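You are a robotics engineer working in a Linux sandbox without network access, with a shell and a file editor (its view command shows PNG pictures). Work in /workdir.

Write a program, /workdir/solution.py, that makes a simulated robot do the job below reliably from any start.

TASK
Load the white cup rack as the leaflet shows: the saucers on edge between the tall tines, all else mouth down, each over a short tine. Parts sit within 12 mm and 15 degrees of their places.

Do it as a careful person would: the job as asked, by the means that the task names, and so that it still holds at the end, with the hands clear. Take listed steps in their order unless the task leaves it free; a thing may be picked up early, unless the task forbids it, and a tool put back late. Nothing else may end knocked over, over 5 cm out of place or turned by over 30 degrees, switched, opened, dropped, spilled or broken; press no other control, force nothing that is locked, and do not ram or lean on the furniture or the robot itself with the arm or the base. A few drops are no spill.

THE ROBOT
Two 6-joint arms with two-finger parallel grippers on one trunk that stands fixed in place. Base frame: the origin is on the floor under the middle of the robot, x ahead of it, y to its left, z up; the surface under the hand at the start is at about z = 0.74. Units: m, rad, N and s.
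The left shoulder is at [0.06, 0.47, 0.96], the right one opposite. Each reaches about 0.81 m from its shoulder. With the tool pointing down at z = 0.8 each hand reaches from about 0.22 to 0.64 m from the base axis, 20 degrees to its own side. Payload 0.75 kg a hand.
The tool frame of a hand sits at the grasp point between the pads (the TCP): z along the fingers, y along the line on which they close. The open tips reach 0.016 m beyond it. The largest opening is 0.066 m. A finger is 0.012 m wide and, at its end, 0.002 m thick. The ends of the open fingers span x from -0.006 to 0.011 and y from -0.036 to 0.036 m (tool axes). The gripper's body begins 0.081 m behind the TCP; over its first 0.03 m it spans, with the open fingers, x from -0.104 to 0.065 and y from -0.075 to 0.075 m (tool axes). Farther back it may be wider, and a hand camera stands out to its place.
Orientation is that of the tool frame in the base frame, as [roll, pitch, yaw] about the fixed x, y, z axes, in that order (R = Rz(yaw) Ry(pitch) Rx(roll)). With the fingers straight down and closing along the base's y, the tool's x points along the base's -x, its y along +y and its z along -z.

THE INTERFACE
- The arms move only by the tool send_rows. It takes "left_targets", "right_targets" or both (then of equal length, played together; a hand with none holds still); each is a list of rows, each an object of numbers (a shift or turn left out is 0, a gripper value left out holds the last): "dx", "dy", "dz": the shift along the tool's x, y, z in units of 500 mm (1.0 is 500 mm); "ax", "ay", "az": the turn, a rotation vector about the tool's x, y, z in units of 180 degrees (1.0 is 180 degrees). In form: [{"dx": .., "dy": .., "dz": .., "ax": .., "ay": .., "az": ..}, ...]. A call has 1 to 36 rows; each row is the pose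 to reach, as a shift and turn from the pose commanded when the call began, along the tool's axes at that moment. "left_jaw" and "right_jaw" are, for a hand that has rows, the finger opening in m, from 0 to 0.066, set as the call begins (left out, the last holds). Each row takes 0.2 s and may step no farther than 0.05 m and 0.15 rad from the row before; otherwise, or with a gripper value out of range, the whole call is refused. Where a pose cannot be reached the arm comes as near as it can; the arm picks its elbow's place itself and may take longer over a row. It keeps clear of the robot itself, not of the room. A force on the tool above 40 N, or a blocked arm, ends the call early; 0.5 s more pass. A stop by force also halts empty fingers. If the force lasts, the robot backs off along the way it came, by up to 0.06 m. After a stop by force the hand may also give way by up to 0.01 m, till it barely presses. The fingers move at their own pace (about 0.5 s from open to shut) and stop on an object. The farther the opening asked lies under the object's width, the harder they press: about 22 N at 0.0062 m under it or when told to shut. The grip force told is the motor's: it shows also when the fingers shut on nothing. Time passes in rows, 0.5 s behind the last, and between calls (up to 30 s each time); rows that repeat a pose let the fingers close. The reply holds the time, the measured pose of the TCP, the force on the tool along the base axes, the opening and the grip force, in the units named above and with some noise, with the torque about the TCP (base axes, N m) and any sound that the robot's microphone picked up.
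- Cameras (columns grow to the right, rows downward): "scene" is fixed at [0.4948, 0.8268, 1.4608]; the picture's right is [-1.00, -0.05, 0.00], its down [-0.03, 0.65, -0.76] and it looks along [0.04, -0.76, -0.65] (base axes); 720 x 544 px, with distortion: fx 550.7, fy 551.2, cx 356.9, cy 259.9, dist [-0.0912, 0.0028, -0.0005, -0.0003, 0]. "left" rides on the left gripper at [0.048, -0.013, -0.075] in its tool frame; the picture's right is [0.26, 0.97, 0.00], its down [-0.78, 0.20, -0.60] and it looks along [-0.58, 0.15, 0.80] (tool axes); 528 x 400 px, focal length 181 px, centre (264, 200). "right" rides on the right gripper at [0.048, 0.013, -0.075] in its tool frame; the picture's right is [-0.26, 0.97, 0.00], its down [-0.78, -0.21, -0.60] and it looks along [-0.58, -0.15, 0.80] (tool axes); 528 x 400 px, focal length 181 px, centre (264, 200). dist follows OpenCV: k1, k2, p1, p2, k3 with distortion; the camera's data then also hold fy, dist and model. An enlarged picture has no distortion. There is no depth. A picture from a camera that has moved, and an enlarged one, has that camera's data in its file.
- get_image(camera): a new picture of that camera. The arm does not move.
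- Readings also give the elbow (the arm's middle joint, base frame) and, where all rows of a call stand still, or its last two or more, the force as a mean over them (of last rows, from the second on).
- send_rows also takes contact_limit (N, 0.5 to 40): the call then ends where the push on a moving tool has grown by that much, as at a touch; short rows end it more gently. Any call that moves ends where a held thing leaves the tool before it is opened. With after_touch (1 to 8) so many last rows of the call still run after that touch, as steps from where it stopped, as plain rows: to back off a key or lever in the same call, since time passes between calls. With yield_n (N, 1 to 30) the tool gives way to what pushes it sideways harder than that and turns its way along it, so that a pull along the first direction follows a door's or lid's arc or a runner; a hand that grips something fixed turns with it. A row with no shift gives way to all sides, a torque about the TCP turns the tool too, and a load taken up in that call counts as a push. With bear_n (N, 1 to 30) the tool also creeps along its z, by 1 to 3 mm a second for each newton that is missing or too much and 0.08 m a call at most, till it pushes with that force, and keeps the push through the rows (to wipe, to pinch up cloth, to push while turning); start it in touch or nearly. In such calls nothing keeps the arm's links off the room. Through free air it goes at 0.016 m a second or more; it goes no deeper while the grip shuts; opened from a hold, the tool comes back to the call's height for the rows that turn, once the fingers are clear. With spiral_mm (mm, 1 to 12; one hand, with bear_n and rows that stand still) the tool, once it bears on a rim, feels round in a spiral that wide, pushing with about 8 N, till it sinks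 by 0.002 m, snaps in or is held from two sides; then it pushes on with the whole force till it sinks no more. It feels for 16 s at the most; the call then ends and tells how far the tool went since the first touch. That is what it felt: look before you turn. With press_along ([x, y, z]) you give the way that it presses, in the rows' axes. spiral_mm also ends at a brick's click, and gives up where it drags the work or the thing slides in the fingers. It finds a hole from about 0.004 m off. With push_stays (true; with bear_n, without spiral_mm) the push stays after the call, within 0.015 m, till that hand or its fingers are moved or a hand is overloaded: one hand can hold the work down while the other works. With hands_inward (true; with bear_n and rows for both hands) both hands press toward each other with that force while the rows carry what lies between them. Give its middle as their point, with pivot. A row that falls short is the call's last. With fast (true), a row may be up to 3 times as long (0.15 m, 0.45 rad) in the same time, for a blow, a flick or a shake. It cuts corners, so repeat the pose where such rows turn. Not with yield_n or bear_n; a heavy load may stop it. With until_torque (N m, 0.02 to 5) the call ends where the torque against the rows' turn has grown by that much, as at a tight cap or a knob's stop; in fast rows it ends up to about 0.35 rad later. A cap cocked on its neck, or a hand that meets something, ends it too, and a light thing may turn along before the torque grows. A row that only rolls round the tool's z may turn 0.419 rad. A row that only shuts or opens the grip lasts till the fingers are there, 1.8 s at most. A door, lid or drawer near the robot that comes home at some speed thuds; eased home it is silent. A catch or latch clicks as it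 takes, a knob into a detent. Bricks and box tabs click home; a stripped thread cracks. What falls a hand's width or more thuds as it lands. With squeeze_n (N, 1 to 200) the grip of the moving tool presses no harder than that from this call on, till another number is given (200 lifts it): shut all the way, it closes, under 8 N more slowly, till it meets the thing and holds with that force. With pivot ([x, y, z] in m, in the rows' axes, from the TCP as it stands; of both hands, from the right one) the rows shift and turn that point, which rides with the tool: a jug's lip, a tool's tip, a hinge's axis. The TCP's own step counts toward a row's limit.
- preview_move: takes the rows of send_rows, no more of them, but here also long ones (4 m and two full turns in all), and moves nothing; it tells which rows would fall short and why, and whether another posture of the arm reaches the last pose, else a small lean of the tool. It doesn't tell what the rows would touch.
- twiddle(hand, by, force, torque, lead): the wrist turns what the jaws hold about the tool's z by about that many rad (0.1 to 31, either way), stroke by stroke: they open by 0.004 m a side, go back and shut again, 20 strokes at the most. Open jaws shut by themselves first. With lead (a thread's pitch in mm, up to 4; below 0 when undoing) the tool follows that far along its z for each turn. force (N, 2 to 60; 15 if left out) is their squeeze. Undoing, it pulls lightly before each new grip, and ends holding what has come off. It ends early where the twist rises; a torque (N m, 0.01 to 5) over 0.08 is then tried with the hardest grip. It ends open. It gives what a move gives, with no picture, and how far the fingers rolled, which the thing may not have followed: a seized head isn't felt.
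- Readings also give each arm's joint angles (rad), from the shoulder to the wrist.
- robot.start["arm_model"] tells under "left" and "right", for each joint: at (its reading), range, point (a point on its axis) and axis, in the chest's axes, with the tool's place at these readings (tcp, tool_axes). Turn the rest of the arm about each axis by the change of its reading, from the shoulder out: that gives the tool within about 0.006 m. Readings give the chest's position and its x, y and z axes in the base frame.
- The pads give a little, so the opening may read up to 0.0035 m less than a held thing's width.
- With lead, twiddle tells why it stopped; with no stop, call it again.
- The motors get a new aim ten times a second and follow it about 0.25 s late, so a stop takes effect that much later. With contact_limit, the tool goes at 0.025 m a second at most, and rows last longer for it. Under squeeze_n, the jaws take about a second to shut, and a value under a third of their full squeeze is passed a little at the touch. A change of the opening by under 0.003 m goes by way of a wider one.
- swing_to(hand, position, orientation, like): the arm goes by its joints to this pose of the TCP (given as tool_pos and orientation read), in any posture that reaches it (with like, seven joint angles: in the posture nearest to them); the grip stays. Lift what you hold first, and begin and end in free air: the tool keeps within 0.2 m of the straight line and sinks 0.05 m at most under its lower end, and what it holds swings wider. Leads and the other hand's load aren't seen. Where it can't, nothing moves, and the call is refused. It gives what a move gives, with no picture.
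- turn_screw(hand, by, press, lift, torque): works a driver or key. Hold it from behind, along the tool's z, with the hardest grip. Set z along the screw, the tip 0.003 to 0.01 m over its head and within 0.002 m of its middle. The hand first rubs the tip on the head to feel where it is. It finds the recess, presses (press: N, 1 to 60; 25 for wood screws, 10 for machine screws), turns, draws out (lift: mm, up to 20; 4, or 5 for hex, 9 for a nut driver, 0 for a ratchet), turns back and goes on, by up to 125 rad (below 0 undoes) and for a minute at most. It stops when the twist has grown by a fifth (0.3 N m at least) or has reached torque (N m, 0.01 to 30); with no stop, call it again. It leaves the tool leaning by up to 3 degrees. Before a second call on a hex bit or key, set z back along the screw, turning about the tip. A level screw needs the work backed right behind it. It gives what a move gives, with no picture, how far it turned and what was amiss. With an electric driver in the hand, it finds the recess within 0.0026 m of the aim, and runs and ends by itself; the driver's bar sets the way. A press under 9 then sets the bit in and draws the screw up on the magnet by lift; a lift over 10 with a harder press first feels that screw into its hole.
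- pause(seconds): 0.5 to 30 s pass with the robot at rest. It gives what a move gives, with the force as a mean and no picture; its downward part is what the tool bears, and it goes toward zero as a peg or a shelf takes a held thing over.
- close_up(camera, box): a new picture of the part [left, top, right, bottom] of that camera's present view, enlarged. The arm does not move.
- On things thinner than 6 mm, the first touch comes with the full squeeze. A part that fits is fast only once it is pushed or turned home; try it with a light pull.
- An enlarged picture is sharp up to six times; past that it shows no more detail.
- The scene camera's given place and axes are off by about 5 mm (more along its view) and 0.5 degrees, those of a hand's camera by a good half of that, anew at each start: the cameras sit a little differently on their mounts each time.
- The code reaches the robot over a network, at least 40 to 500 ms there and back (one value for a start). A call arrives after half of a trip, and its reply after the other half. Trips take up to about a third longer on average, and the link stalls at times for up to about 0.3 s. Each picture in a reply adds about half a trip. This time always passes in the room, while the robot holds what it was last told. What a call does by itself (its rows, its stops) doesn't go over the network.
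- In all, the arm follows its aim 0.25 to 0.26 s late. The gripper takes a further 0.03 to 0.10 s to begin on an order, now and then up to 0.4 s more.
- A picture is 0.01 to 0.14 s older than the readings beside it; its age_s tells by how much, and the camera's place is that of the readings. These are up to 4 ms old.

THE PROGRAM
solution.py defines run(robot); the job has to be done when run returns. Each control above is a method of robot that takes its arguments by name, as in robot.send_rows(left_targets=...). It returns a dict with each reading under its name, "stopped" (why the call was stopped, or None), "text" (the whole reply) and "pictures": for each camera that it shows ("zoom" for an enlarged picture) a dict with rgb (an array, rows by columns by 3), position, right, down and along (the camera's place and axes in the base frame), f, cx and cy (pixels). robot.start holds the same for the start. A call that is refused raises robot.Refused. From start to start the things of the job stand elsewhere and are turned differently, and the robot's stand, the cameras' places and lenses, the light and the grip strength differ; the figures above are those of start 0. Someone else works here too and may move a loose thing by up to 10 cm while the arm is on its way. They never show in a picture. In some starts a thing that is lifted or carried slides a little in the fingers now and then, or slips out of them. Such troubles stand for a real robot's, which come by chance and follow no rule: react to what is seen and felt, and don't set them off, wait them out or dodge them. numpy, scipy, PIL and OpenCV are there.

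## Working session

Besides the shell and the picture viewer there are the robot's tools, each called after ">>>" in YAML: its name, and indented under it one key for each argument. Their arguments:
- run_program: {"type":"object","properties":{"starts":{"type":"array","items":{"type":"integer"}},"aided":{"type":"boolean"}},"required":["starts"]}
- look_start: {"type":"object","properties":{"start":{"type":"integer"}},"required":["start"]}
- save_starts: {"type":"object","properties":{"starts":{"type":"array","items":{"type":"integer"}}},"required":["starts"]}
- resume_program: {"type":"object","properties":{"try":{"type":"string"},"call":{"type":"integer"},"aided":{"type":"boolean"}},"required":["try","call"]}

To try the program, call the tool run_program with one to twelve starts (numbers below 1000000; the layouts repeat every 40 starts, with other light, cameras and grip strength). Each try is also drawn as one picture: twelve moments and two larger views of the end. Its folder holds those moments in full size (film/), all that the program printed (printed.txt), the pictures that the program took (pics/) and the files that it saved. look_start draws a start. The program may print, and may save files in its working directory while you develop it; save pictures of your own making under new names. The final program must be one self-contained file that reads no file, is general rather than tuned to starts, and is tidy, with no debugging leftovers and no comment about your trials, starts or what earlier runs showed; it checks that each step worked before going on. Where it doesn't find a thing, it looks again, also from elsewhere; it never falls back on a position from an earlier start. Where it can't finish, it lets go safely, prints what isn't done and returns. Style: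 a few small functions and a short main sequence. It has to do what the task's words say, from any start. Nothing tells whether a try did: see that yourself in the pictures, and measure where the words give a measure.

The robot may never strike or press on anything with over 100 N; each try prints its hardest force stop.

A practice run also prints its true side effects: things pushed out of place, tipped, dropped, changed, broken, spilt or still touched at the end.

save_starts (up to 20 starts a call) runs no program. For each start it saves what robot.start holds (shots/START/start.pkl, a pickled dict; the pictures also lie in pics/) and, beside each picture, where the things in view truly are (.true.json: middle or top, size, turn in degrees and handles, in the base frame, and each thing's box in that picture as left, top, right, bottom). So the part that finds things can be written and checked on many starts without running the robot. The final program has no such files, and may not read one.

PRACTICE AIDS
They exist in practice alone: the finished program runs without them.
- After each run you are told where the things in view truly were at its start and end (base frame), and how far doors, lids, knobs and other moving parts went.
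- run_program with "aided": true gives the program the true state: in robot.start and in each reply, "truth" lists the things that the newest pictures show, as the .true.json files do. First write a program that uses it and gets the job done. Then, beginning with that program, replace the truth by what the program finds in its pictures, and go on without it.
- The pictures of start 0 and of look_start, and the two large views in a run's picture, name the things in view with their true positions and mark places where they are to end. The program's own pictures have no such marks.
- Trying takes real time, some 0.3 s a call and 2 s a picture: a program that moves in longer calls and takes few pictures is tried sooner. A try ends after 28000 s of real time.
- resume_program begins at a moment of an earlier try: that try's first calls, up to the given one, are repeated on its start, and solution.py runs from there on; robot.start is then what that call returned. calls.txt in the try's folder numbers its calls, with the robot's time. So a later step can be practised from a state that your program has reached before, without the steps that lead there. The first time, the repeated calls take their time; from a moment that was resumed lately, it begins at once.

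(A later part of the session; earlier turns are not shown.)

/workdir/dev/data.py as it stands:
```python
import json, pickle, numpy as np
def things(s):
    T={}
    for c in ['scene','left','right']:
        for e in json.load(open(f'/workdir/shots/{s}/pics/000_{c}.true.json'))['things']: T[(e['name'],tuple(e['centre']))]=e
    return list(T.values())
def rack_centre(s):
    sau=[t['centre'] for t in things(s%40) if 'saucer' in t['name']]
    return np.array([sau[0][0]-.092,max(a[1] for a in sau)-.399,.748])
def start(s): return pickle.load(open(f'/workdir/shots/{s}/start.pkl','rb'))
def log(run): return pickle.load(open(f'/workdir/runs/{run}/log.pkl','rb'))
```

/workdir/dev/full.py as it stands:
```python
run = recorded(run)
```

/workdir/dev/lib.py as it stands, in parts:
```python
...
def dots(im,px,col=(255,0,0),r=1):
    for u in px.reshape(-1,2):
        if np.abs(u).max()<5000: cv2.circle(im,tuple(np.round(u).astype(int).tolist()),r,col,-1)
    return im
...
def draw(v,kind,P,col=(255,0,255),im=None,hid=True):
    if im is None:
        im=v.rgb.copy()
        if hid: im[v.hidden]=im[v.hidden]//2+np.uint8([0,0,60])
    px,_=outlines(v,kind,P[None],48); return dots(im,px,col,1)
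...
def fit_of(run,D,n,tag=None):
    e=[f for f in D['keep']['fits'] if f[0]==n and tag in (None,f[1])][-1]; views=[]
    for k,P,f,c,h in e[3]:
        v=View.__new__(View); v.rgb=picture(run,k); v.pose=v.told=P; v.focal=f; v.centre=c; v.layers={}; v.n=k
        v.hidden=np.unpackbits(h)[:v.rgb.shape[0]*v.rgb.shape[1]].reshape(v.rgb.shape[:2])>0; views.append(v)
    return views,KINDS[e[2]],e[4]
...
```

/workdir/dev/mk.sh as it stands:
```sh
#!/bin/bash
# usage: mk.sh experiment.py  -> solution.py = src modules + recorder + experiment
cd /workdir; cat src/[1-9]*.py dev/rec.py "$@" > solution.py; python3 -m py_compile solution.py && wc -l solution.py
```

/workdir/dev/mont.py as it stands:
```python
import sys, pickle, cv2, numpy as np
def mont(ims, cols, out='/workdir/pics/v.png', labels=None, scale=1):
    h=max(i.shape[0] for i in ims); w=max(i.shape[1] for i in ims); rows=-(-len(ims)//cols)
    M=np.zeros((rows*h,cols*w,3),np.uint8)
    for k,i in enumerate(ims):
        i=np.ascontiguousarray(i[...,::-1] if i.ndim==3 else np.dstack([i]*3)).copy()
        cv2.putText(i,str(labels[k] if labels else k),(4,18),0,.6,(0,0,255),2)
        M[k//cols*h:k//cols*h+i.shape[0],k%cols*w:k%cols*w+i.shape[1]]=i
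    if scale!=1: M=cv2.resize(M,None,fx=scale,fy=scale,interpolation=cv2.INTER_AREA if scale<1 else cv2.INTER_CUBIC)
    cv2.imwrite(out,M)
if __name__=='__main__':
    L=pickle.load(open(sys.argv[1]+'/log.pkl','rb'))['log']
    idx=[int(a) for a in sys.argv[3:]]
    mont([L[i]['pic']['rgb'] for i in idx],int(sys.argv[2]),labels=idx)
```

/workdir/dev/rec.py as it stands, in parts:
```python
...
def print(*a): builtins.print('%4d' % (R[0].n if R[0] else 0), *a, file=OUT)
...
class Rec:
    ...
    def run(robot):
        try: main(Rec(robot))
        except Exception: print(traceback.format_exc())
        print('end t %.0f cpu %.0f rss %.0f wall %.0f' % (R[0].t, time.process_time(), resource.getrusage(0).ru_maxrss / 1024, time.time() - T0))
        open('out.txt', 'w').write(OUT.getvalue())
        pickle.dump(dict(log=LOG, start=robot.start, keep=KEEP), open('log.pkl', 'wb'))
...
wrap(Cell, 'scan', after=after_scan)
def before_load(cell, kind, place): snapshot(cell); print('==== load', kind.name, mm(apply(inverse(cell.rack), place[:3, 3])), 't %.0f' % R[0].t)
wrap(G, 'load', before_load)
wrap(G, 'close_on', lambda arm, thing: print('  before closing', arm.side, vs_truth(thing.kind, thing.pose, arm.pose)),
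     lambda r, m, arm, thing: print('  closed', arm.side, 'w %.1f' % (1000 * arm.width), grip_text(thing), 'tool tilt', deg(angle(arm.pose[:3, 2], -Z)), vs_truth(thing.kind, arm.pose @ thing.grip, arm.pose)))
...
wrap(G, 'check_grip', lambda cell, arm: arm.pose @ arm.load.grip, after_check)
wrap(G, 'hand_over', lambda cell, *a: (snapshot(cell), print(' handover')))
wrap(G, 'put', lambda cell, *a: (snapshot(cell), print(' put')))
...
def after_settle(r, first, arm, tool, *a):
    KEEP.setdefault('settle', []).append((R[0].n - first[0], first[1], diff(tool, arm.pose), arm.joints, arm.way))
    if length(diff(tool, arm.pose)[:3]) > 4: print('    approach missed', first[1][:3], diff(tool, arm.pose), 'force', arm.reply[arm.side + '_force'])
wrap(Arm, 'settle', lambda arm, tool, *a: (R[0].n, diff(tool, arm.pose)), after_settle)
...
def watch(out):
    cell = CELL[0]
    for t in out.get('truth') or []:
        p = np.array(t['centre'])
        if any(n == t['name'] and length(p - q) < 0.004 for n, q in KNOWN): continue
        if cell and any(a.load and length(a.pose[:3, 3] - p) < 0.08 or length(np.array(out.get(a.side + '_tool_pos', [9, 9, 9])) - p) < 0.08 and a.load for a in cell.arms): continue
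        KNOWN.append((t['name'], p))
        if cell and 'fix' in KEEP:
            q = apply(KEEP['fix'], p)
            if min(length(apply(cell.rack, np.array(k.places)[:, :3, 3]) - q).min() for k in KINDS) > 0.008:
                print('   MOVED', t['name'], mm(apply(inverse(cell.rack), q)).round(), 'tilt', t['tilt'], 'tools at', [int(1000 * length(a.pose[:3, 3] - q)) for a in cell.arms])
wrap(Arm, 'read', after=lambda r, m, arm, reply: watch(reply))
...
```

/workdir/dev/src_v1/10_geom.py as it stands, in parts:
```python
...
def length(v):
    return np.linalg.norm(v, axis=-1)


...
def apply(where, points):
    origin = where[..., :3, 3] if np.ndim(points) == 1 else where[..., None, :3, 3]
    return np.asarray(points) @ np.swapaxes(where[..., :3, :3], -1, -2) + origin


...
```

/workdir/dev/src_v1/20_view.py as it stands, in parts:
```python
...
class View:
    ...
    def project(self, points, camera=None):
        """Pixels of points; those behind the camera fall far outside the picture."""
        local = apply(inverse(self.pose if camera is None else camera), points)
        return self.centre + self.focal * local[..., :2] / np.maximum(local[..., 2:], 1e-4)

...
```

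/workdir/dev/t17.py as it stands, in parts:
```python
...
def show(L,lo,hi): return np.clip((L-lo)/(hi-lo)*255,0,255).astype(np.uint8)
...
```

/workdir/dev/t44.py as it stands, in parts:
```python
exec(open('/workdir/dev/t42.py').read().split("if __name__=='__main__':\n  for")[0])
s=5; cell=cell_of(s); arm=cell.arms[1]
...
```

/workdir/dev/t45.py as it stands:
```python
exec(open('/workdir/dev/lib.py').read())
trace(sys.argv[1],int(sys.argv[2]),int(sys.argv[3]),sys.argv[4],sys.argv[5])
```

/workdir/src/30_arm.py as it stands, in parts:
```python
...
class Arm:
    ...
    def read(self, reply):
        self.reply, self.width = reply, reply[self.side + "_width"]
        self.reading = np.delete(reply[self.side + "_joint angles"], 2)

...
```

```bash
cd /workdir; for s in 0 1 2 5 7 14 24 33; do echo $s $(stat -c %y runs/015_start$s/out.txt | cut -c12-19) $(stat -c %y runs/015_start$s/pics/000_scene.png| cut -c12-19) $(tail -1 runs/015_start$s/out.txt); done; dev/mk.sh dev/full.py
```

```text
0 21:37:32 00:00:00 89 end t 230 cpu 41 rss 296 wall 326
1 21:35:56 00:00:00 75 end t 210 cpu 35 rss 297 wall 274
2 21:35:46 00:00:00 71 end t 208 cpu 36 rss 297 wall 265
5 21:37:55 00:00:00 86 end t 235 cpu 52 rss 294 wall 349
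7 21:38:35 00:00:00 105 end t 274 cpu 49 rss 294 wall 392
14 21:37:52 00:00:00 105 end t 284 cpu 39 rss 295 wall 387
24 21:37:03 00:00:00 76 end t 208 cpu 55 rss 297 wall 300
33 21:36:14 00:00:00 89 end t 219 cpu 35 rss 297 wall 287
1298 solution.py
```

>>> run_program:
  starts: [0,1,2,5,7,14,24,33]
  aided: true

```text
start 0: the program ran to its end; ended at 1863 s after 925 calls; force stops 0; side effects: none; picture: runs/016_start0/film.png
truly, at the start (base frame, m): espresso saucer middle [0.62, 0.449, 0.808], turned -90.0 degrees; espresso saucer middle [0.62, 0.403, 0.808], turned -90.0 degrees; espresso saucer middle [0.62, 0.357, 0.808], turned -90.0 degrees; espresso saucer middle [0.62, 0.311, 0.808], turned -90.0 degrees; espresso cup middle [0.505, 0.43, 0.775], turned -90.0 degrees; espresso cup middle [0.505, 0.335, 0.775], turned -90.0 degrees; espresso cup middle [0.413, 0.43, 0.775], turned -90.0 degrees; espresso cup middle [0.393, 0.352, 0.775], turned 76.0 degrees; shot glass middle [0.657, -0.191, 0.778], turned 22.0 degrees; shot glass middle [0.779, -0.284, 0.76], turned 104.0 degrees; shot glass middle [0.573, -0.225, 0.778], turned -90.0 degrees; shot glass middle [0.629, -0.446, 0.77], turned 159.0 degrees; egg cup middle [0.488, -0.23, 0.77], turned -90.0 degrees; egg cup middle [0.488, -0.322, 0.77], turned -90.0 degrees; egg cup middle [0.406, -0.23, 0.77], turned -90.0 degrees; egg cup middle [0.406, -0.322, 0.77], turned -90.0 degrees
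truly, at the end (base frame, m): espresso saucer middle [0.604, 0.108, 0.818], turned -4.0 degrees; espresso saucer middle [0.604, 0.062, 0.817], turned -2.0 degrees; espresso saucer middle [0.604, 0.152, 0.817], turned 0.0 degrees; espresso saucer middle [0.605, 0.197, 0.817], turned 0.0 degrees; espresso cup middle [0.497, 0.191, 0.783], turned -170.0 degrees; espresso cup middle [0.5, 0.103, 0.783], turned -142.0 degrees; espresso cup middle [0.431, 0.19, 0.783], turned 128.0 degrees; espresso cup middle [0.43, 0.105, 0.783], turned -152.0 degrees; shot glass middle [0.563, -0.089, 0.786], turned -19.0 degrees; shot glass middle [0.629, -0.016, 0.786], turned -76.0 degrees; shot glass middle [0.561, -0.013, 0.786], turned 12.0 degrees; shot glass middle [0.627, -0.091, 0.786], turned -100.0 degrees; egg cup middle [0.495, -0.014, 0.778], turned -2.0 degrees; egg cup middle [0.432, -0.015, 0.778], turned 14.0 degrees; egg cup middle [0.497, -0.091, 0.778], turned -178.0 degrees; egg cup middle [0.431, -0.09, 0.778], turned -52.0 degrees

start 1: the program ran to its end; ended at 1928 s after 961 calls; force stops 0; side effects: none; picture: runs/016_start1/film.png
truly, at the start (base frame, m): espresso saucer middle [0.52, 0.399, 0.808], turned -90.0 degrees; espresso saucer middle [0.52, 0.353, 0.808], turned -90.0 degrees; espresso saucer middle [0.52, 0.307, 0.808], turned -90.0 degrees; espresso saucer middle [0.52, 0.261, 0.808], turned -90.0 degrees; espresso cup middle [0.405, 0.38, 0.775], turned -90.0 degrees; espresso cup middle [0.405, 0.285, 0.775], turned -90.0 degrees; espresso cup middle [0.313, 0.38, 0.775], turned -90.0 degrees; espresso cup middle [0.313, 0.285, 0.775], turned -90.0 degrees; shot glass middle [0.604, -0.433, 0.778],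 turned -67.0 degrees; shot glass middle [0.498, -0.509, 0.76], turned 13.0 degrees; shot glass middle [0.567, -0.246, 0.778], turned 74.0 degrees; shot glass middle [0.701, -0.287, 0.77], turned -108.0 degrees; egg cup middle [0.388, -0.28, 0.77], turned -90.0 degrees; egg cup middle [0.388, -0.372, 0.77], turned -90.0 degrees; egg cup middle [0.307, -0.263, 0.77], turned -86.0 degrees; egg cup middle [0.316, -0.366, 0.77], turned -5.0 degrees
truly, at the end (base frame, m): espresso saucer middle [0.504, 0.059, 0.818], turned -6.0 degrees; espresso saucer middle [0.504, 0.014, 0.817], turned -4.0 degrees; espresso saucer middle [0.504, 0.104, 0.817], turned -6.0 degrees; espresso saucer middle [0.504, 0.148, 0.817], turned -1.0 degrees; espresso cup middle [0.396, 0.052, 0.783], turned 41.0 degrees; espresso cup middle [0.398, 0.142, 0.783], turned 41.0 degrees; espresso cup middle [0.32, 0.065, 0.783], turned 143.0 degrees; espresso cup middle [0.329, 0.142, 0.783], turned -73.0 degrees; shot glass middle [0.532, -0.062, 0.786], turned 110.0 degrees; shot glass middle [0.412, -0.098, 0.775], turned -95.0 degrees; shot glass middle [0.528, -0.141, 0.786], turned -11.0 degrees; shot glass middle [0.461, -0.064, 0.786], turned -9.0 degrees; egg cup middle [0.394, -0.058, 0.778], turned -14.0 degrees; egg cup middle [0.398, -0.141, 0.778], turned -43.0 degrees; egg cup middle [0.331, -0.066, 0.778], turned 26.0 degrees; egg cup middle [0.333, -0.141, 0.778], turned -3.0 degrees

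start 2: the program ran to its end; ended at 574 s after 253 calls; force stops 1, the hardest at 40 N; side effects: cr saucer2 is still touched; picture: runs/016_start2/film.png
truly, at the start (base frame, m): espresso saucer middle [0.62, 0.299, 0.808], turned -90.0 degrees; espresso saucer middle [0.62, 0.253, 0.808], turned -90.0 degrees; espresso saucer middle [0.62, 0.207, 0.808], turned -90.0 degrees; espresso saucer middle [0.62, 0.161, 0.808], turned -90.0 degrees; espresso cup middle [0.505, 0.28, 0.775], turned -90.0 degrees; espresso cup middle [0.505, 0.185, 0.775], turned -90.0 degrees; espresso cup middle [0.413, 0.28, 0.775], turned -90.0 degrees; espresso cup middle [0.413, 0.185, 0.775], turned -90.0 degrees; shot glass middle [0.781, -0.527, 0.76], turned 93.0 degrees; shot glass middle [0.624, -0.395, 0.778], turned 48.0 degrees; shot glass middle [0.436, -0.601, 0.77], turned -53.0 degrees; shot glass middle [0.586, -0.502, 0.778], turned 31.0 degrees; egg cup middle [0.488, -0.38, 0.77], turned -90.0 degrees; egg cup middle [0.478, -0.465, 0.77], turned 102.0 degrees; egg cup middle [0.424, -0.379, 0.77], turned -7.0 degrees; egg cup middle [0.406, -0.472, 0.77], turned -90.0 degrees
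truly, at the end (base frame, m): espresso saucer middle [0.605, -0.041, 0.817], turned 0.0 degrees; espresso saucer middle [0.605, -0.087, 0.817], turned -2.0 degrees; espresso saucer middle [0.605, 0.01, 0.855], turned -1.0 degrees; espresso saucer middle [0.62, 0.161, 0.808], turned -90.0 degrees; espresso cup middle [0.505, 0.28, 0.775], turned -90.0 degrees; espresso cup middle [0.505, 0.185, 0.775], turned -90.0 degrees; espresso cup middle [0.413, 0.28, 0.775], turned -90.0 degrees; espresso cup middle [0.413, 0.185, 0.775], turned -90.0 degrees; shot glass middle [0.781, -0.527, 0.76], turned 93.0 degrees; shot glass middle [0.624, -0.395, 0.778], turned 48.0 degrees; shot glass middle [0.436, -0.601, 0.77], turned -53.0 degrees; shot glass middle [0.586, -0.502, 0.778], turned 31.0 degrees; egg cup middle [0.488, -0.38, 0.77], turned -90.0 degrees; egg cup middle [0.478, -0.465, 0.77], turned 102.0 degrees; egg cup middle [0.424, -0.379, 0.77], turned -7.0 degrees; egg cup middle [0.406, -0.472, 0.77], turned -90.0 degrees

start 5: the program ran to its end; ended at 1600 s after 731 calls; force stops 0; side effects: cr glass3 is still touched; picture: runs/016_start5/film.png
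truly, at the start (base frame, m): espresso saucer middle [0.62, 0.449, 0.808], turned -90.0 degrees; espresso saucer middle [0.62, 0.403, 0.808], turned -90.0 degrees; espresso saucer middle [0.62, 0.357, 0.808], turned -90.0 degrees; espresso saucer middle [0.62, 0.311, 0.808], turned -90.0 degrees; espresso cup middle [0.505, 0.43, 0.775], turned -90.0 degrees; espresso cup middle [0.505, 0.335, 0.775], turned -90.0 degrees; espresso cup middle [0.413, 0.43, 0.775], turned -90.0 degrees; espresso cup middle [0.418, 0.342, 0.775], turned -37.0 degrees; shot glass middle [0.691, -0.288, 0.778], turned 159.0 degrees; shot glass middle [0.346, -0.446, 0.76], turned 165.0 degrees; shot glass middle [0.555, -0.381, 0.778], turned -160.0 degrees; shot glass middle [0.715, -0.458, 0.76], turned 18.0 degrees; egg cup middle [0.502, -0.234, 0.77], turned -38.0 degrees; egg cup middle [0.495, -0.311, 0.77], turned 100.0 degrees; egg cup middle [0.407, -0.214, 0.77], turned -130.0 degrees; egg cup middle [0.406, -0.322, 0.77], turned -90.0 degrees
truly, at the end (base frame, m): espresso saucer middle [0.604, 0.154, 0.817], turned -4.0 degrees; espresso saucer middle [0.604, 0.063, 0.817], turned -2.0 degrees; espresso saucer middle [0.604, 0.109, 0.817], turned -2.0 degrees; espresso saucer middle [0.604, 0.199, 0.817], turned -12.0 degrees; espresso cup middle [0.497, 0.101, 0.783], turned -132.0 degrees; espresso cup middle [0.495, 0.191, 0.783], turned -41.0 degrees; espresso cup middle [0.431, 0.19, 0.783], turned 109.0 degrees; espresso cup middle [0.429, 0.103, 0.783], turned -4.0 degrees; shot glass middle [0.562, -0.016, 0.786], turned 117.0 degrees; shot glass middle [0.628, -0.012, 0.786], turned 110.0 degrees; shot glass middle [0.63, -0.091, 0.786], turned -45.0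 degrees; shot glass middle [0.566, -0.094, 0.902], turned 114.0 degrees; egg cup middle [0.502, -0.234, 0.77], turned -38.0 degrees; egg cup middle [0.495, -0.311, 0.77], turned 100.0 degrees; egg cup middle [0.407, -0.214, 0.77], turned -130.0 degrees; egg cup middle [0.406, -0.322, 0.77], turned -90.0 degrees

start 7: the program ran to its end; ended at 425 s after 171 calls; force stops 0; side effects: cr saucer0 is still touched; picture: runs/016_start7/film.png
truly, at the start (base frame, m): espresso saucer middle [0.52, 0.349, 0.808], turned -90.0 degrees; espresso saucer middle [0.52, 0.303, 0.808], turned -90.0 degrees; espresso saucer middle [0.52, 0.257, 0.808], turned -90.0 degrees; espresso saucer middle [0.52, 0.211, 0.808], turned -90.0 degrees; espresso cup middle [0.405, 0.33, 0.775], turned -90.0 degrees; espresso cup middle [0.405, 0.235, 0.775], turned -90.0 degrees; espresso cup middle [0.313, 0.33, 0.775], turned -90.0 degrees; espresso cup middle [0.329, 0.232, 0.775], turned -109.0 degrees; shot glass middle [0.503, -0.302, 0.778], turned -48.0 degrees; shot glass middle [0.716, -0.429, 0.77], turned -167.0 degrees; shot glass middle [0.453, -0.534, 0.76], turned -23.0 degrees; shot glass middle [0.296, -0.53, 0.77], turned -70.0 degrees; egg cup middle [0.388, -0.33, 0.77], turned -90.0 degrees; egg cup middle [0.396, -0.439, 0.77], turned -91.0 degrees; egg cup middle [0.306, -0.33, 0.77], turned -90.0 degrees; egg cup middle [0.306, -0.422, 0.77], turned -90.0 degrees
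truly, at the end (base frame, m): espresso saucer middle [0.371, -0.029, 0.863], turned 14.0 degrees; espresso saucer middle [0.504, -0.036, 0.817], turned 0.0 degrees; espresso saucer middle [0.52, 0.257, 0.808], turned -90.0 degrees; espresso saucer middle [0.52, 0.211, 0.808], turned -90.0 degrees; espresso cup middle [0.405, 0.33, 0.775], turned -90.0 degrees; espresso cup middle [0.405, 0.235, 0.775], turned -90.0 degrees; espresso cup middle [0.313, 0.33, 0.775], turned -90.0 degrees; espresso cup middle [0.329, 0.232, 0.775], turned -110.0 degrees; shot glass middle [0.503, -0.302, 0.778], turned -48.0 degrees; shot glass middle [0.716, -0.429, 0.77], turned -167.0 degrees; shot glass middle [0.453, -0.534, 0.76], turned -23.0 degrees; shot glass middle [0.296, -0.53, 0.77], turned -70.0 degrees; egg cup middle [0.388, -0.33, 0.77], turned -90.0 degrees; egg cup middle [0.396, -0.439, 0.77], turned -91.0 degrees; egg cup middle [0.306, -0.33, 0.77], turned -90.0 degrees; egg cup middle [0.306, -0.422, 0.77], turned -90.0 degrees

start 14: the program ran to its end; ended at 529 s after 227 calls; force stops 2, the hardest at 40 N; side effects: cr saucer2 is still touched; picture: runs/016_start14/film.png
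truly, at the start (base frame, m): espresso saucer middle [0.62, 0.299, 0.808], turned -90.0 degrees; espresso saucer middle [0.62, 0.253, 0.808], turned -90.0 degrees; espresso saucer middle [0.62, 0.207, 0.808], turned -90.0 degrees; espresso saucer middle [0.62, 0.161, 0.808], turned -90.0 degrees; espresso cup middle [0.505, 0.28, 0.775], turned -90.0 degrees; espresso cup middle [0.505, 0.185, 0.775], turned -90.0 degrees; espresso cup middle [0.413, 0.28, 0.775], turned -90.0 degrees; espresso cup middle [0.413, 0.185, 0.775], turned -90.0 degrees; shot glass middle [0.635, -0.339, 0.778], turned -81.0 degrees; shot glass middle [0.469, -0.53, 0.778], turned -179.0 degrees; shot glass middle [0.673, -0.605, 0.76], turned -132.0 degrees; shot glass middle [0.635, -0.414, 0.778], turned 73.0 degrees; egg cup middle [0.488, -0.38, 0.77], turned -90.0 degrees; egg cup middle [0.502, -0.457, 0.77], turned -66.0 degrees; egg cup middle [0.406, -0.38, 0.77], turned -90.0 degrees; egg cup middle [0.406, -0.472, 0.77], turned -90.0 degrees
truly, at the end (base frame, m): espresso saucer middle [0.604, -0.087, 0.817], turned -1.0 degrees; espresso saucer middle [0.604, -0.041, 0.817], turned -1.0 degrees; espresso saucer middle [0.605, 0.008, 0.854], turned -1.0 degrees; espresso saucer middle [0.62, 0.161, 0.808], turned -90.0 degrees; espresso cup middle [0.505, 0.28, 0.775], turned -90.0 degrees; espresso cup middle [0.505, 0.185, 0.775], turned -90.0 degrees; espresso cup middle [0.413, 0.28, 0.775], turned -90.0 degrees; espresso cup middle [0.413, 0.185, 0.775], turned -90.0 degrees; shot glass middle [0.635, -0.339, 0.778], turned -82.0 degrees; shot glass middle [0.469, -0.53, 0.778], turned -179.0 degrees; shot glass middle [0.673, -0.605, 0.76], turned -132.0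 degrees; shot glass middle [0.635, -0.414, 0.778], turned 73.0 degrees; egg cup middle [0.488, -0.38, 0.77], turned -90.0 degrees; egg cup middle [0.502, -0.457, 0.77], turned -66.0 degrees; egg cup middle [0.406, -0.38, 0.77], turned -90.0 degrees; egg cup middle [0.406, -0.472, 0.77], turned -90.0 degrees

start 24: the program ran to its end; ended at 1321 s after 645 calls; force stops 0; side effects: cr glass3 is still touched; picture: runs/016_start24/film.png
truly, at the start (base frame, m): espresso saucer middle [0.67, 0.399, 0.808], turned -90.0 degrees; espresso saucer middle [0.67, 0.353, 0.808], turned -90.0 degrees; espresso saucer middle [0.67, 0.307, 0.808], turned -90.0 degrees; espresso saucer middle [0.67, 0.261, 0.808], turned -90.0 degrees; espresso cup middle [0.555, 0.38, 0.775], turned -90.0 degrees; espresso cup middle [0.555, 0.285, 0.775], turned -90.0 degrees; espresso cup middle [0.486, 0.377, 0.775], turned -92.0 degrees; espresso cup middle [0.463, 0.285, 0.775], turned -90.0 degrees; shot glass middle [0.699, -0.322, 0.778], turned -165.0 degrees; shot glass middle [0.623, -0.275, 0.778], turned -90.0 degrees; shot glass middle [0.529, -0.468, 0.77], turned -93.0 degrees; egg cup middle [0.535, -0.264, 0.77], turned 156.0 degrees; egg cup middle [0.533, -0.389, 0.77], turned 14.0 degrees; egg cup middle [0.439, -0.258, 0.77], turned 149.0 degrees; egg cup middle [0.45, -0.386, 0.77], turned -121.0 degrees; cup rack middle [0.578, 0.0, 0.793], turned -90.0 degrees
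truly, at the end (base frame, m): espresso saucer middle [0.654, 0.103, 0.817], turned -2.0 degrees; espresso saucer middle [0.654, 0.148, 0.818], turned -3.0 degrees; espresso saucer middle [0.654, 0.013, 0.817], turned 178.0 degrees; espresso saucer middle [0.67, 0.261, 0.808], turned -90.0 degrees; espresso cup middle [0.481, 0.051, 0.783], turned -170.0 degrees; espresso cup middle [0.48, 0.144, 0.783], turned 127.0 degrees; espresso cup middle [0.547, 0.052, 0.783], turned -155.0 degrees; espresso cup middle [0.545, 0.14, 0.783], turned -176.0 degrees; shot glass middle [0.699, -0.322, 0.778], turned -165.0 degrees; shot glass middle [0.679, -0.063, 0.786], turned -61.0 degrees; shot glass middle [0.623, -0.275, 0.778], turned -90.0 degrees; shot glass middle [0.682, -0.141, 0.884], turned 178.0 degrees; egg cup middle [0.535, -0.264, 0.77], turned 156.0 degrees; egg cup middle [0.533, -0.389, 0.77], turned 14.0 degrees; egg cup middle [0.439, -0.258, 0.77], turned 149.0 degrees; egg cup middle [0.45, -0.386, 0.77], turned -121.0 degrees

start 33: the program ran to its end; ended at 1582 s after 760 calls; force stops 0; side effects: cr glass0 is still touched; picture: runs/016_start33/film.png
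truly, at the start (base frame, m): espresso saucer middle [0.62, 0.449, 0.808], turned -90.0 degrees; espresso saucer middle [0.62, 0.403, 0.808], turned -90.0 degrees; espresso saucer middle [0.62, 0.357, 0.808], turned -90.0 degrees; espresso saucer middle [0.62, 0.311, 0.808], turned -90.0 degrees; espresso cup middle [0.505, 0.43, 0.775], turned -90.0 degrees; espresso cup middle [0.518, 0.327, 0.775], turned 2.0 degrees; espresso cup middle [0.413, 0.43, 0.775], turned -90.0 degrees; espresso cup middle [0.413, 0.335, 0.775], turned -90.0 degrees; shot glass middle [0.777, -0.323, 0.76], turned 80.0 degrees; shot glass middle [0.643, -0.378, 0.778], turned -52.0 degrees; shot glass middle [0.596, -0.182, 0.778], turned -22.0 degrees; shot glass middle [0.401, -0.429, 0.77], turned -69.0 degrees; egg cup middle [0.488, -0.23, 0.77], turned -90.0 degrees; egg cup middle [0.488, -0.322, 0.77], turned -90.0 degrees; egg cup middle [0.406, -0.23, 0.77], turned -90.0 degrees; egg cup middle [0.388, -0.341, 0.77], turned 112.0 degrees
truly, at the end (base frame, m): espresso saucer middle [0.604, 0.154, 0.817], turned -5.0 degrees; espresso saucer middle [0.604, 0.109, 0.817], turned -2.0 degrees; espresso saucer middle [0.604, 0.064, 0.817], turned -3.0 degrees; espresso saucer middle [0.604, 0.199, 0.817], turned -9.0 degrees; espresso cup middle [0.494, 0.19, 0.783], turned 41.0 degrees; espresso cup middle [0.497, 0.104, 0.783], turned 107.0 degrees; espresso cup middle [0.429, 0.192, 0.783], turned 118.0 degrees; espresso cup middle [0.429, 0.103, 0.783], turned 52.0 degrees; shot glass middle [0.561, -0.089, 0.869], turned 82.0 degrees; shot glass middle [0.629, -0.091, 0.786], turned -61.0 degrees; shot glass middle [0.56, -0.014, 0.786], turned -20.0 degrees;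 shot glass middle [0.628, -0.016, 0.786], turned -160.0 degrees; egg cup middle [0.488, -0.23, 0.77], turned -90.0 degrees; egg cup middle [0.488, -0.322, 0.77], turned -90.0 degrees; egg cup middle [0.406, -0.23, 0.77], turned -90.0 degrees; egg cup middle [0.388, -0.341, 0.77], turned 112.0 degrees
```

```bash
cd /workdir; cat > dev/sumr.py <<'E'
"""events of runs: python3 dev/sumr.py 016 [starts]"""
import sys,glob,re
runs=sorted(glob.glob('/workdir/runs/%s_start*'%sys.argv[1]),key=lambda r:int(r.split('start')[1]))
for r in runs:
    if sys.argv[2:] and r.split('start')[1] not in sys.argv[2:]: continue
    print('---',r.split('/')[-1]); head=''; last=''
    for l in open(r+'/out.txt'):
        l=l.rstrip(); b=l[5:].strip()
        if b.startswith('==== load'): head=re.sub(r'\s+',' ',l); continue
        if b.startswith('check'):
            m=re.search(r'moved \[(.*?)\]',b); v=[float(x) for x in m.group(1).split()]
            e=re.search(r'true-est \[(.*?)\]',b); e=[float(x) for x in e.group(1).split()] if e else [0]
            if max(map(abs,v[:3]))<7 and max(map(abs,e))<6.5: continue
        elif b.startswith(('scan','refined','before closing','closed','handover','put','rack','approach missed')): continue
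        if b.startswith('MOVED') and 'glass' in b and 'tools at' in b and False: continue
        if head: print(head); head=''
        if b!=last: print(re.sub(r'\s+',' ',l)[:170])
        last=b
E
python3 dev/sumr.py 016
```

```text
--- 016_start0
 201 ==== load espresso cup [-33. 53.5 35. ] t 434
 229 the espresso cup has slid in the fingers
 250 ==== load espresso cup [-33. 141.5 35. ] t 548
 255 MOVED espresso cup [ 3. 327. 27.] tilt 0 tools at [102, 321]
 260 the espresso cup has been moved
 385 ==== load espresso cup [-99. 141.5 35. ] t 819
 419 check right w 52.8 moved [-3.9 3.2 -1.1 -3.2 -4.6 -8.4] phi 86 h -3 off 3.2 fit 0.57 true-est [ 7. -1. 2.1](tool) tilt true 87 est 81 yaw -89
 597 ==== load shot glass [ 33. -142. 38.] t 1230
 653 something is in the right hand's way
 734 ==== load egg cup [ -33. -142. 30.] t 1493
 780 the egg cup has slid in the fingers
 853 ==== load egg cup [ -99. -142. 30.] t 1719
 925 end t 1863 cpu 180 rss 297 wall 2107
--- 016_start1
 283 ==== load espresso cup [-99. 53.5 35. ] t 614
 314 the espresso cup has slid in the fingers
 446 ==== load shot glass [ 99. -65. 38.] t 927
 469 check right w 41.1 moved [12. 0.4 -0.2 -0.5 19.3 0.7] phi 109 h 12 off 3.1 fit 0.51 true-est [-17.6 -5.9 3.2](tool) tilt true 91 est 98 yaw 53
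 478 TEXT ['stopped in row 2 (right hand): the held thing left the tool; the commanded pose is now the measured one']
 478 MOVED shot glass [ -32. -111. 28.] tilt 84 tools at [129, 143]
 478 the left arm was stopped: stopped in row 2 (right hand): the held thing left the tool; the commanded pose is now the measured one
 481 MOVED espresso cup [-110. 65. 35.] tilt 180 tools at [143, 203]
 620 ==== load shot glass [ 33. -65. 38.] t 1262
 657 something is in the left hand's way
 679 ==== load shot glass [ 33. -142. 38.] t 1375
 691 no shot glass is to be seen
 740 not done: a shot glass is not in the rack
 796 ==== load egg cup [ -33. -142. 30.] t 1611
 839 MOVED shot glass [-17. -99. 27.] tilt 84 tools at [46, 248]
 888 ==== load egg cup [ -99. -142. 30.] t 1787
 961 end t 1928 cpu 218 rss 294 wall 2167
--- 016_start2
 60 ==== load saucer [74.3 12.5 69. ] t 189
 70 MOVED grey work board [ 0. 0. 38.] tilt 0 tools at [370, 467]
 110 ==== load saucer [74.3 57.5 69. ] t 283
 127 check left w 3.7 moved [ 0.8 -1.9 2.4 3.6 8.2 -1.4] r42 z2.8 slant 3 lean -15 fit 0.62 true-est [ 1. -2.5 9.2](tool) tilt true 96 est 97 yaw -51
 139 check right w 4.1 moved [ -7.1 -0.8 -0.3 -0.2 -13.8 1.3] r39 z0.0 slant 7 lean -13 fit 0.38 true-est [-1.7 0.3 0.3](tool) tilt true 93 est 93 yaw -6
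 140 the right arm was stopped: stopped in row 3 (right hand): the force on the tool passed its limit at 40 N (the readings are from after the stop); the commanded pose i
 163 ==== load saucer [ 74.3 102.5 69. ] t 399
 194 check right w 3.8 moved [-1.8 -2.1 -7.1 0.4 -6.6 -0.5] r34 z-2.1 slant 34 lean -14 fit 0.34 true-est [4.2 2.5 5.3](tool) tilt true 92 est 90 yaw 2
 203 something is in the right hand's way
 253 not done: a saucer is not in the rack
 253 end t 574 cpu 71 rss 297 wall 915
--- 016_start5
 199 ==== load espresso cup [-33. 53.5 35. ] t 450
 228 the espresso cup has slid in the fingers
 393 ==== load espresso cup [-99. 141.5 35. ] t 866
 436 check left w 51.7 moved [-8.7 0.4 -2.4 -4.8 -5.2 0.7] phi 167 h -6 off 5.7 fit 0.47 true-est [-0.2 -0.4 -0.6](tool) tilt true 176 est 174 yaw 121
 523 ==== load shot glass [ 99. -142. 38.] t 1148
 540 the shot glass has slid in the fingers
 648 ==== load shot glass [ 33. -142. 38.] t 1406
 661 MOVED shot glass [ 185. -512. 12.] tilt 85 tools at [499, 20]
 667 check right w 37.3 moved [-9. 2. 5.7 4.8 -8.9 3.2] phi 36 h 10 off 9.1 fit 0.55 true-est [ 7.4 -1.1 -3.9](tool) tilt true 165 est 35 yaw 47
 681 check left w 38.8 moved [-3.3 -1.6 18.5 1.3 0.6 -0.4] phi 74 h -5 off 15.9 fit 0.49 true-est [ 2.9 0.9 -8. ](tool) tilt true 100 est 84 yaw 119
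 694 check right w 44.6 moved [ 0.2 -7.1 -2.1 15.3 -15.7 6.3] phi 166 h -12 off 6.5 fit 0.61 true-est [-1.4 0.9 10.9](tool) tilt true 12 est 159 yaw -3
 694 the shot glass has slid in the fingers
 701 check right w 44.6 moved [ -4.7 1.4 -2. -2.4 -11.8 -4.4] phi 164 h -9 off 4.5 fit 0.47 true-est [ 0.6 -2.1 13.5](tool) tilt true 12 est 167 yaw -112
 709 something is in the right hand's way
 717 check right w 42.4 moved [ 2.8 -1.1 -11.7 1.3 2.4 1.5] phi 164 h 2 off 7.9 fit 0.23 true-est [ 4.7 6.5 -21.4](tool) tilt true 141 est 177 yaw 128
 723 something is in the right hand's way
 731 check right w 41.7 moved [ 9.2 -0.1 -15.1 3.5 0.4 1. ] phi 162 h 17 off 15.6 fit 0.29 true-est [-7.8 8.2 -6.9](tool) tilt true 144 est 176 yaw 114
 731 the shot glass has slid in the fingers
 731 not done: a shot glass is not in the rack
 731 end t 1599 cpu 155 rss 295 wall 1954
--- 016_start7
 104 ==== load saucer [74.3 57.5 69. ] t 283
 121 check left w 5.7 moved [-13.9 1. -13.7 1.1 27.8 -2.2] r23 z-8.7 slant 32 lean -1 fit 0.37 true-est [12.3 4.1 6.4](tool) tilt true 47 est 67 yaw -95
 121 the saucer has slid in the fingers
 128 check left w 5.7 moved [ 11.3 -6. 6.3 -0.5 -15.4 -0.2] r36 z-5.6 slant 43 lean -8 fit 0.38 true-est [ 1.5 11.1 1. ](tool) tilt true 95 est 84 yaw -9
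 135 something is in the left hand's way
 143 check left w 5.7 moved [ -1.3 0.6 -1.9 -0.2 -15.8 -0.7] r34 z-3.8 slant 42 lean -15 fit 0.35 true-est [ 0.8 12.7 1.8](tool) tilt true 100 est 85 yaw 9
 155 something is in the left hand's way
 164 check left w 5.7 moved [-5.5 -2.5 -4.1 0.4 8.7 2.4] r29 z-10.8 slant 40 lean -11 fit 0.26 true-est [ 8.2 13. 7.7](tool) tilt true 132 est 116 yaw 5
 171 the right hand did not get hold of the saucer
 171 not done: a saucer is not in the rack
 171 end t 424 cpu 74 rss 294 wall 659
--- 016_start14
 163 ==== load saucer [ 74.3 102.5 69. ] t 397
 197 something is in the right hand's way
 201 the right arm was stopped: stopped in row 4 (right hand): the force on the tool passed its limit at 40 N (the readings are from after the stop); the commanded pose i
 205 the right arm was stopped: stopped in row 3 (right hand): the force on the tool passed its limit at 40 N (the readings are from after the stop); the commanded pose i
 227 something is in the right hand's way
 227 not done: a saucer is not in the rack
 227 end t 528 cpu 64 rss 294 wall 860
--- 016_start24
 65 ==== load saucer [74.3 12.5 69. ] t 191
 76 MOVED grey work board [-0. -0. 38.] tilt 0 tools at [323, 561]
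 118 ==== load saucer [74.3 57.5 69. ] t 280
 122 the saucer cannot be reached
 158 not done: a saucer is not in the rack
 158 ==== load saucer [ 74.3 102.5 69. ] t 378
 162 the saucer is not where it was
 536 ==== load shot glass [ 99. -142. 38.] t 1100
 587 something is in the right hand's way
 645 not done: a shot glass is not in the rack
 645 end t 1321 cpu 145 rss 294 wall 1662
--- 016_start33
 60 ==== load saucer [74.3 12.5 69. ] t 180
 80 something is in the left hand's way
 103 ==== load saucer [74.3 57.5 69. ] t 258
 107 the saucer is not where it was
 529 ==== load shot glass [ 99. -142. 38.] t 1091
 546 the shot glass has slid in the fingers
 586 something is in the right hand's way
 663 ==== load shot glass [ 33. -142. 38.] t 1358
 676 MOVED shot glass [ 252. -373. 13.] tilt 84 tools at [417, 24]
 682 check right w 36.8 moved [-7.2 -0.2 2.6 0.4 -3.5 0.2] phi 33 h 19 off 1.4 fit 0.52 true-est [ 2. 0.2 -1. ](tool) tilt true 151 est 38 yaw -26
 696 check left w 43.5 moved [-3.3 4.6 3.8 2.8 -3.8 -3.7] phi 71 h -16 off 4.3 fit 0.46 true-est [ 0.9 -2.9 -6.5](tool) tilt true 93 est 88 yaw -55
 710 check right w 42.0 moved [ 6.7 -3.5 -15.8 11. -16.9 -0.8] phi 169 h 1 off 12.1 fit 0.58 true-est [-3.7 0.5 14.2](tool) tilt true 3 est 159 yaw 78
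 710 the shot glass has slid in the fingers
 717 check right w 42.0 moved [-9.5 3.7 0.4 -4.4 1.4 -0.3] phi 173 h 1 off 2.0 fit 0.46 true-est [ 5.8 -1.8 13.7](tool) tilt true 19 est 175 yaw -52
 717 the shot glass has slid in the fingers
 753 something is in the right hand's way
 760 the shot glass has slid in the fingers
 760 not done: a shot glass is not in the rack
 760 end t 1582 cpu 159 rss 297 wall 1871
```

```bash
cd /workdir; export OMP_NUM_THREADS=1 OPENBLAS_NUM_THREADS=1; cat > dev/stats.py <<'E'
import sys,glob,re,numpy as np
from collections import defaultdict
S=defaultdict(list)
for r in sorted(sum((glob.glob('/workdir/runs/%s_start*'%a) for a in sys.argv[1:]),[])):
    kind=stage=''
    for l in open(r+'/out.txt'):
        b=l[5:].strip()
        if b.startswith('==== load'): kind=b.split('[')[0][10:].strip(); stage='pick'
        if b in('handover','put'): stage=b
        e=re.search(r'true-est \[(.*?)\].*tilt true (\d+) est (\d+)',b)
        if e:
            f=re.search(r'fit (\S+)',b)
            S[kind,stage,b.split()[0]].append([float(x) for x in e.group(1).split()]+[int(e.group(2))-int(e.group(3)),float(f.group(1)) if f else 0])
for k,v in sorted(S.items()):
    v=np.array(v); d=np.linalg.norm(v[:,:3],axis=1)
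    print('%-13s %-9s %-8s n%3d'%(*k,len(v)),'med',np.median(v[:,:3],0).round(1),'|.|p50',np.median(abs(v[:,:4]),0).round(1),'p90',np.percentile(abs(v[:,:4]),90,axis=0).round(1),'max %.0f'%d.max(),'fit p10 %.2f p50 %.2f'%tuple(np.percentile(v[:,4],[10,50])))
E
python3 dev/stats.py 016; sed -n '/==== load saucer \[ 74.3 102/,$p' runs/016_start2/out.txt | cut -c1-180 | head -50
```

```text
egg cup       handover  before   n 11 med [-0.5 -0.4 -2.8] |.|p50 [1.3 0.7 2.8 1. ] p90 [2.6 3.5 3.7 3. ] max 6 fit p10 0.00 p50 0.00
egg cup       handover  check    n 12 med [1.  1.2 1.8] |.|p50 [1.2 1.2 1.9 1.5] p90 [3.2 2.8 2.7 3. ] max 6 fit p10 0.33 p50 0.53
egg cup       handover  closed   n 11 med [-0.7 -0.3 -2.4] |.|p50 [1.5 0.8 2.5 1. ] p90 [2.6 1.9 3.1 3. ] max 5 fit p10 0.00 p50 0.00
egg cup       pick      before   n  8 med [ 0.4  1.4 -0.3] |.|p50 [0.9 1.4 0.6 0. ] p90 [3.5 2.4 2.  0. ] max 7 fit p10 0.00 p50 0.00
egg cup       pick      closed   n  8 med [ 1.   0.8 -0.3] |.|p50 [1.  0.8 0.6 0. ] p90 [3.7 1.7 1.9 0.3] max 7 fit p10 0.00 p50 0.00
egg cup       pick      refined  n  9 med [-2.1  1.2  0.4] |.|p50 [2.1 1.2 0.5 0. ] p90 [4.9 1.4 4.7 0. ] max 7 fit p10 0.70 p50 0.72
egg cup       put       check    n  9 med [ 1.1 -0.2 -1.3] |.|p50 [1.1 0.2 1.5 2. ] p90 [1.3 0.9 2.4 3.8] max 3 fit p10 0.61 p50 0.68
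egg cup       put       refined  n  8 med [0.  1.1 1.3] |.|p50 [0.7 1.1 1.3 0.5] p90 [1.1 1.9 2.1 2.6] max 3 fit p10 0.57 p50 0.70
espresso cup  handover  before   n 36 med [ 0.6 -0.4 -1.1] |.|p50 [1.1 0.6 1.4 1. ] p90 [2.8 2.8 2.6 4. ] max 6 fit p10 0.00 p50 0.00
espresso cup  handover  check    n 36 med [ 0.6 -0.6  0.1] |.|p50 [1.1 1.  0.7 1. ] p90 [2.6 1.9 2.9 4.5] max 7 fit p10 0.48 p50 0.56
espresso cup  handover  closed   n 36 med [ 0.6 -0.5 -0.9] |.|p50 [1.4 1.  1.2 1. ] p90 [3.4 2.4 3.2 4. ] max 7 fit p10 0.00 p50 0.00
espresso cup  pick      before   n 20 med [0.8 0.1 1. ] |.|p50 [0.8 0.4 1.  0. ] p90 [1.6 0.7 2.8 0. ] max 4 fit p10 0.00 p50 0.00
espresso cup  pick      closed   n 20 med [0.8 0.  1. ] |.|p50 [0.8 0.7 1.  0. ] p90 [1.6 1.1 2.8 1. ] max 4 fit p10 0.00 p50 0.00
espresso cup  pick      refined  n 21 med [-0.8  0.2 -1. ] |.|p50 [0.8 0.4 1.  0. ] p90 [1.6 0.8 2.8 0. ] max 65 fit p10 0.70 p50 0.77
espresso cup  put       check    n 23 med [-0.7 -0.2 -1.6] |.|p50 [0.7 0.7 1.6 1. ] p90 [1.3 1.1 2.3 2.8] max 3 fit p10 0.49 p50 0.61
espresso cup  put       refined  n 20 med [0.1 0.4 1.5] |.|p50 [0.4 0.4 1.5 1. ] p90 [1.2 0.7 2.5 2. ] max 3 fit p10 0.52 p50 0.66
saucer        handover  before   n  9 med [-1.6 -0.8  1.2] |.|p50 [1.6 1.4 1.6 1. ] p90 [6.1 3.3 7.2 4.8] max 24 fit p10 0.00 p50 0.00
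saucer        handover  check    n 10 med [ 0.6 -0.9  1.8] |.|p50 [0.6 1.1 2.4 1. ] p90 [ 8.6  5.   7.8 16.4] max 17 fit p10 0.36 p50 0.61
saucer        handover  closed   n  8 med [-2.  -3.   1.2] |.|p50 [2.2 3.  1.3 1. ] p90 [7.4 4.  2.7 2.6] max 11 fit p10 0.00 p50 0.00
saucer        pick      before   n 27 med [-0.3  0.8 -0.2] |.|p50 [0.4 1.2 0.8 1. ] p90 [0.9 2.8 2.  3. ] max 8 fit p10 0.00 p50 0.00
saucer        pick      closed   n 27 med [-0.5 -0.7 -0.3] |.|p50 [0.6 1.  0.9 1. ] p90 [0.9 3.8 2.2 2. ] max 9 fit p10 0.00 p50 0.00
saucer        pick      refined  n 27 med [0.4 1.  0.3] |.|p50 [0.5 1.3 0.8 1. ] p90 [1.  2.6 1.9 2.4] max 8 fit p10 0.62 p50 0.65
saucer        put       check    n 34 med [-1.2 -0.6 -1.2] |.|p50 [1.6 1.8 1.6 1. ] p90 [2.4 5.5 2.6 2. ] max 13 fit p10 0.33 p50 0.57
saucer        put       refined  n 24 med [ 0.  -0.2  1.6] |.|p50 [0.5 0.8 1.6 1. ] p90 [1.4 1.5 3.6 1.7] max 4 fit p10 0.56 p50 0.63
shot glass    handover  before   n 34 med [ 0.4 -0.3 -0.4] |.|p50 [1.4 0.9 1.2 1.5] p90 [ 2.7  2.8  4.5 15.7] max 9 fit p10 0.00 p50 0.00
shot glass    handover  check    n 36 med [ 0.4 -0.  -0.2] |.|p50 [0.8 0.9 0.9 1.5] p90 [ 2.8  3.   4.  11.5] max 19 fit p10 0.49 p50 0.56
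shot glass    handover  closed   n 33 med [ 0.4 -0.3  0.1] |.|p50 [1.3 1.3 1.2 2. ] p90 [ 2.9  3.   4.9 12.8] max 9 fit p10 0.00 p50 0.00
shot glass    handover  refined  n  1 med [-0.6  0.3  4. ] |.|p50 [0.6 0.3 4.  0. ] p90 [0.6 0.3 4.  0. ] max 4 fit p10 0.73 p50 0.73
shot glass    pick      before   n 17 med [ 0.6 -0.7 -0.9] |.|p50 [2.1 1.  1.1 0. ] p90 [2.9 2.4 2.5 0. ] max 8 fit p10 0.00 p50 0.00
shot glass    pick      closed   n 17 med [ 0.5 -0.4 -0.9] |.|p50 [1.5 1.  1.2 1. ] p90 [2.4 1.9 3.4 1. ] max 8 fit p10 0.00 p50 0.00
shot glass    pick      refined  n 20 med [0.4 0.2 0.8] |.|p50 [1.2 1.  1.2 0. ] p90 [3.4 3.9 2.  0. ] max 8 fit p10 0.51 p50 0.67
shot glass    put       check    n 31 med [0.1 0.5 0.1] |.|p50 [1.  0.9 1.  2. ] p90 [  3.7   2.6  13.5 156. ] max 23 fit p10 0.47 p50 0.59
shot glass    put       refined  n 14 med [0.  1.  0.6] |.|p50 [0.4 1.  0.6 1. ] p90 [1.2 1.4 1.3 1. ] max 3 fit p10 0.42 p50 0.65
 163 ==== load saucer [ 74.3 102.5  69. ] t 399
 167 scan aucer [ 90. 306.  61.] 0.64 t88; aucer [ 95. 259.  60.] 0.42 t87;
 172   refined [-0.  -0.   0.   0.   0.  -0.2] fit 0.65 true-est [-0.   1.1 -1.4] tilt true 89 est 88 yaw -90
 174   before closing left true-est [0.8 0.9 1.3](tool) tilt true 89 est 88 yaw -90
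 175   closed left w 4.6 r39 z1.6 slant 14 lean -9 tool tilt 33 true-est [ 0.8 -1.   1.3](tool) tilt true 88 est 88 yaw -93
 176  handover
 181   check left w 4.2 moved [-3.  -2.5  2.6  2.  -0.1  0.7] r41 z0.7 slant 9 lean -11 fit 0.61 true-est [ 0.2 -1.  -2.4](tool) tilt true 99 est 101 yaw -13
 186   before closing right true-est [ 1.  -1.7 -1.6](tool) tilt true 99 est 101 yaw -13
 187   closed right w 4.4 r40 z1.6 slant 31 lean -13 tool tilt 31 true-est [ 1.1 -3.2 -0.9](tool) tilt true 100 est 101 yaw -9
 190  put
 194   check right w 3.8 moved [-1.8 -2.1 -7.1  0.4 -6.6 -0.5] r34 z-2.1 slant 34 lean -14 fit 0.34 true-est [4.2 2.5 5.3](tool) tilt true 92 est 90 yaw 2
 203     approach missed [-0.6  2.1 12.3] [-1.3  1.8  6.9  1.6 -0.6  2.1] force [6.1, 11.0, 10.4]
 203 something is in the right hand's way
 207  put
 211   check right w 4.2 moved [  3.9  -3.7   6.3  -0.9 -18.2  -3.4] r42 z-3.8 slant 33 lean -15 fit 0.48 true-est [-1.7  5.4  0.8](tool) tilt true 90 est 88 yaw 2
 218     approach missed [ 2.1 -1.2 16. ] [-0.3  2.8 10.3  1.9 -1.6  2. ] force [8.9, 17.6, 12.2]
 218 something is in the right hand's way
 222  put
 226   check right w 3.9 moved [ 2.4  0.4 -0.6 -0.2  1.   0.5] r43 z-3.7 slant 36 lean -14 fit 0.33 true-est [-2.3  5.8  0.9](tool) tilt true 91 est 91 yaw 4
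 233     approach missed [-2.   2.7 16.6] [-2.7  4.4  7.3  1.7 -1.3  2.1] force [6.5, 15.9, 12.1]
 233 something is in the right hand's way
 237  put
 241   check right w 4.1 moved [ 0.1  0.2  0.2 -0.1  2.7  0.3] r43 z-3.4 slant 36 lean -14 fit 0.34 true-est [-2.3  5.6  0.2](tool) tilt true 90 est 90 yaw 4
 251     approach missed [-0.4  1.8 16.2] [-0.3 -3.  -3.7  1.   0.3  1.7] force [-15.7, -21.5, 3.9]
 253     approach missed [ 0.4  5.9 30.8] [ 0.4  8.3 30.   3.2 -2.   4.6] force [0.7, 7.5, 20.6]
 253 something is in the right hand's way
 253 not done: a saucer is not in the rack
 253 end t 574 cpu 71 rss 297 wall 915
```

```bash
cd /workdir; export OMP_NUM_THREADS=1 OPENBLAS_NUM_THREADS=1; cat > dev/show.py <<'E'
"""show fits: show.py run:n[:tag] ..."""
exec(open('/workdir/dev/lib.py').read())
def true_at(D,n,kind,p):
    for k in range(n,max(n-6,0),-1):
        c=[t for t in D['log'][k-1][2].get('truth') or [] if t['name'].endswith(kind.name)]
        if c:
            t=min(c,key=lambda t:length(apply(D['keep']['fix'],t['centre'])-p)); return apply(D['keep']['fix'],t['centre']),t
    return None,None
if __name__=='__main__':
    ims=[];lab=[];Ds={}
    for a in sys.argv[1:]:
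        run,n,*tag=a.split(':'); run=run.replace('_','_start'); D=Ds.setdefault(run,None) or data.log(run); Ds[run]=D
        views,kind,poses=fit_of(run,D,int(n),*tag)
        for v in views:
            im=None
            for P in poses[-1:] if len(poses)==2 and tag!=['scan'] else poses: im=draw(v,kind,P,im=im)
            if im is None: im=v.rgb.copy()
            if len(poses):
                p,t=true_at(D,int(n),kind,poses[-1][:3,3])
                if p is not None: dots(im,v.project(p),(255,0,0),3); dots(im,v.project(poses[-1][:3,3]),(255,0,255),2)
            ims.append(cv2.resize(im,(495,375))); lab.append(a)
    mont(ims,4 if len(ims)>6 else 2 if len(ims)<5 else 3,labels=lab)
E
python3 dev/show.py 016_2:194 016_2:226 016_7:121 016_7:128 016_1:469 016_0:419
```

```text
(no output)
```

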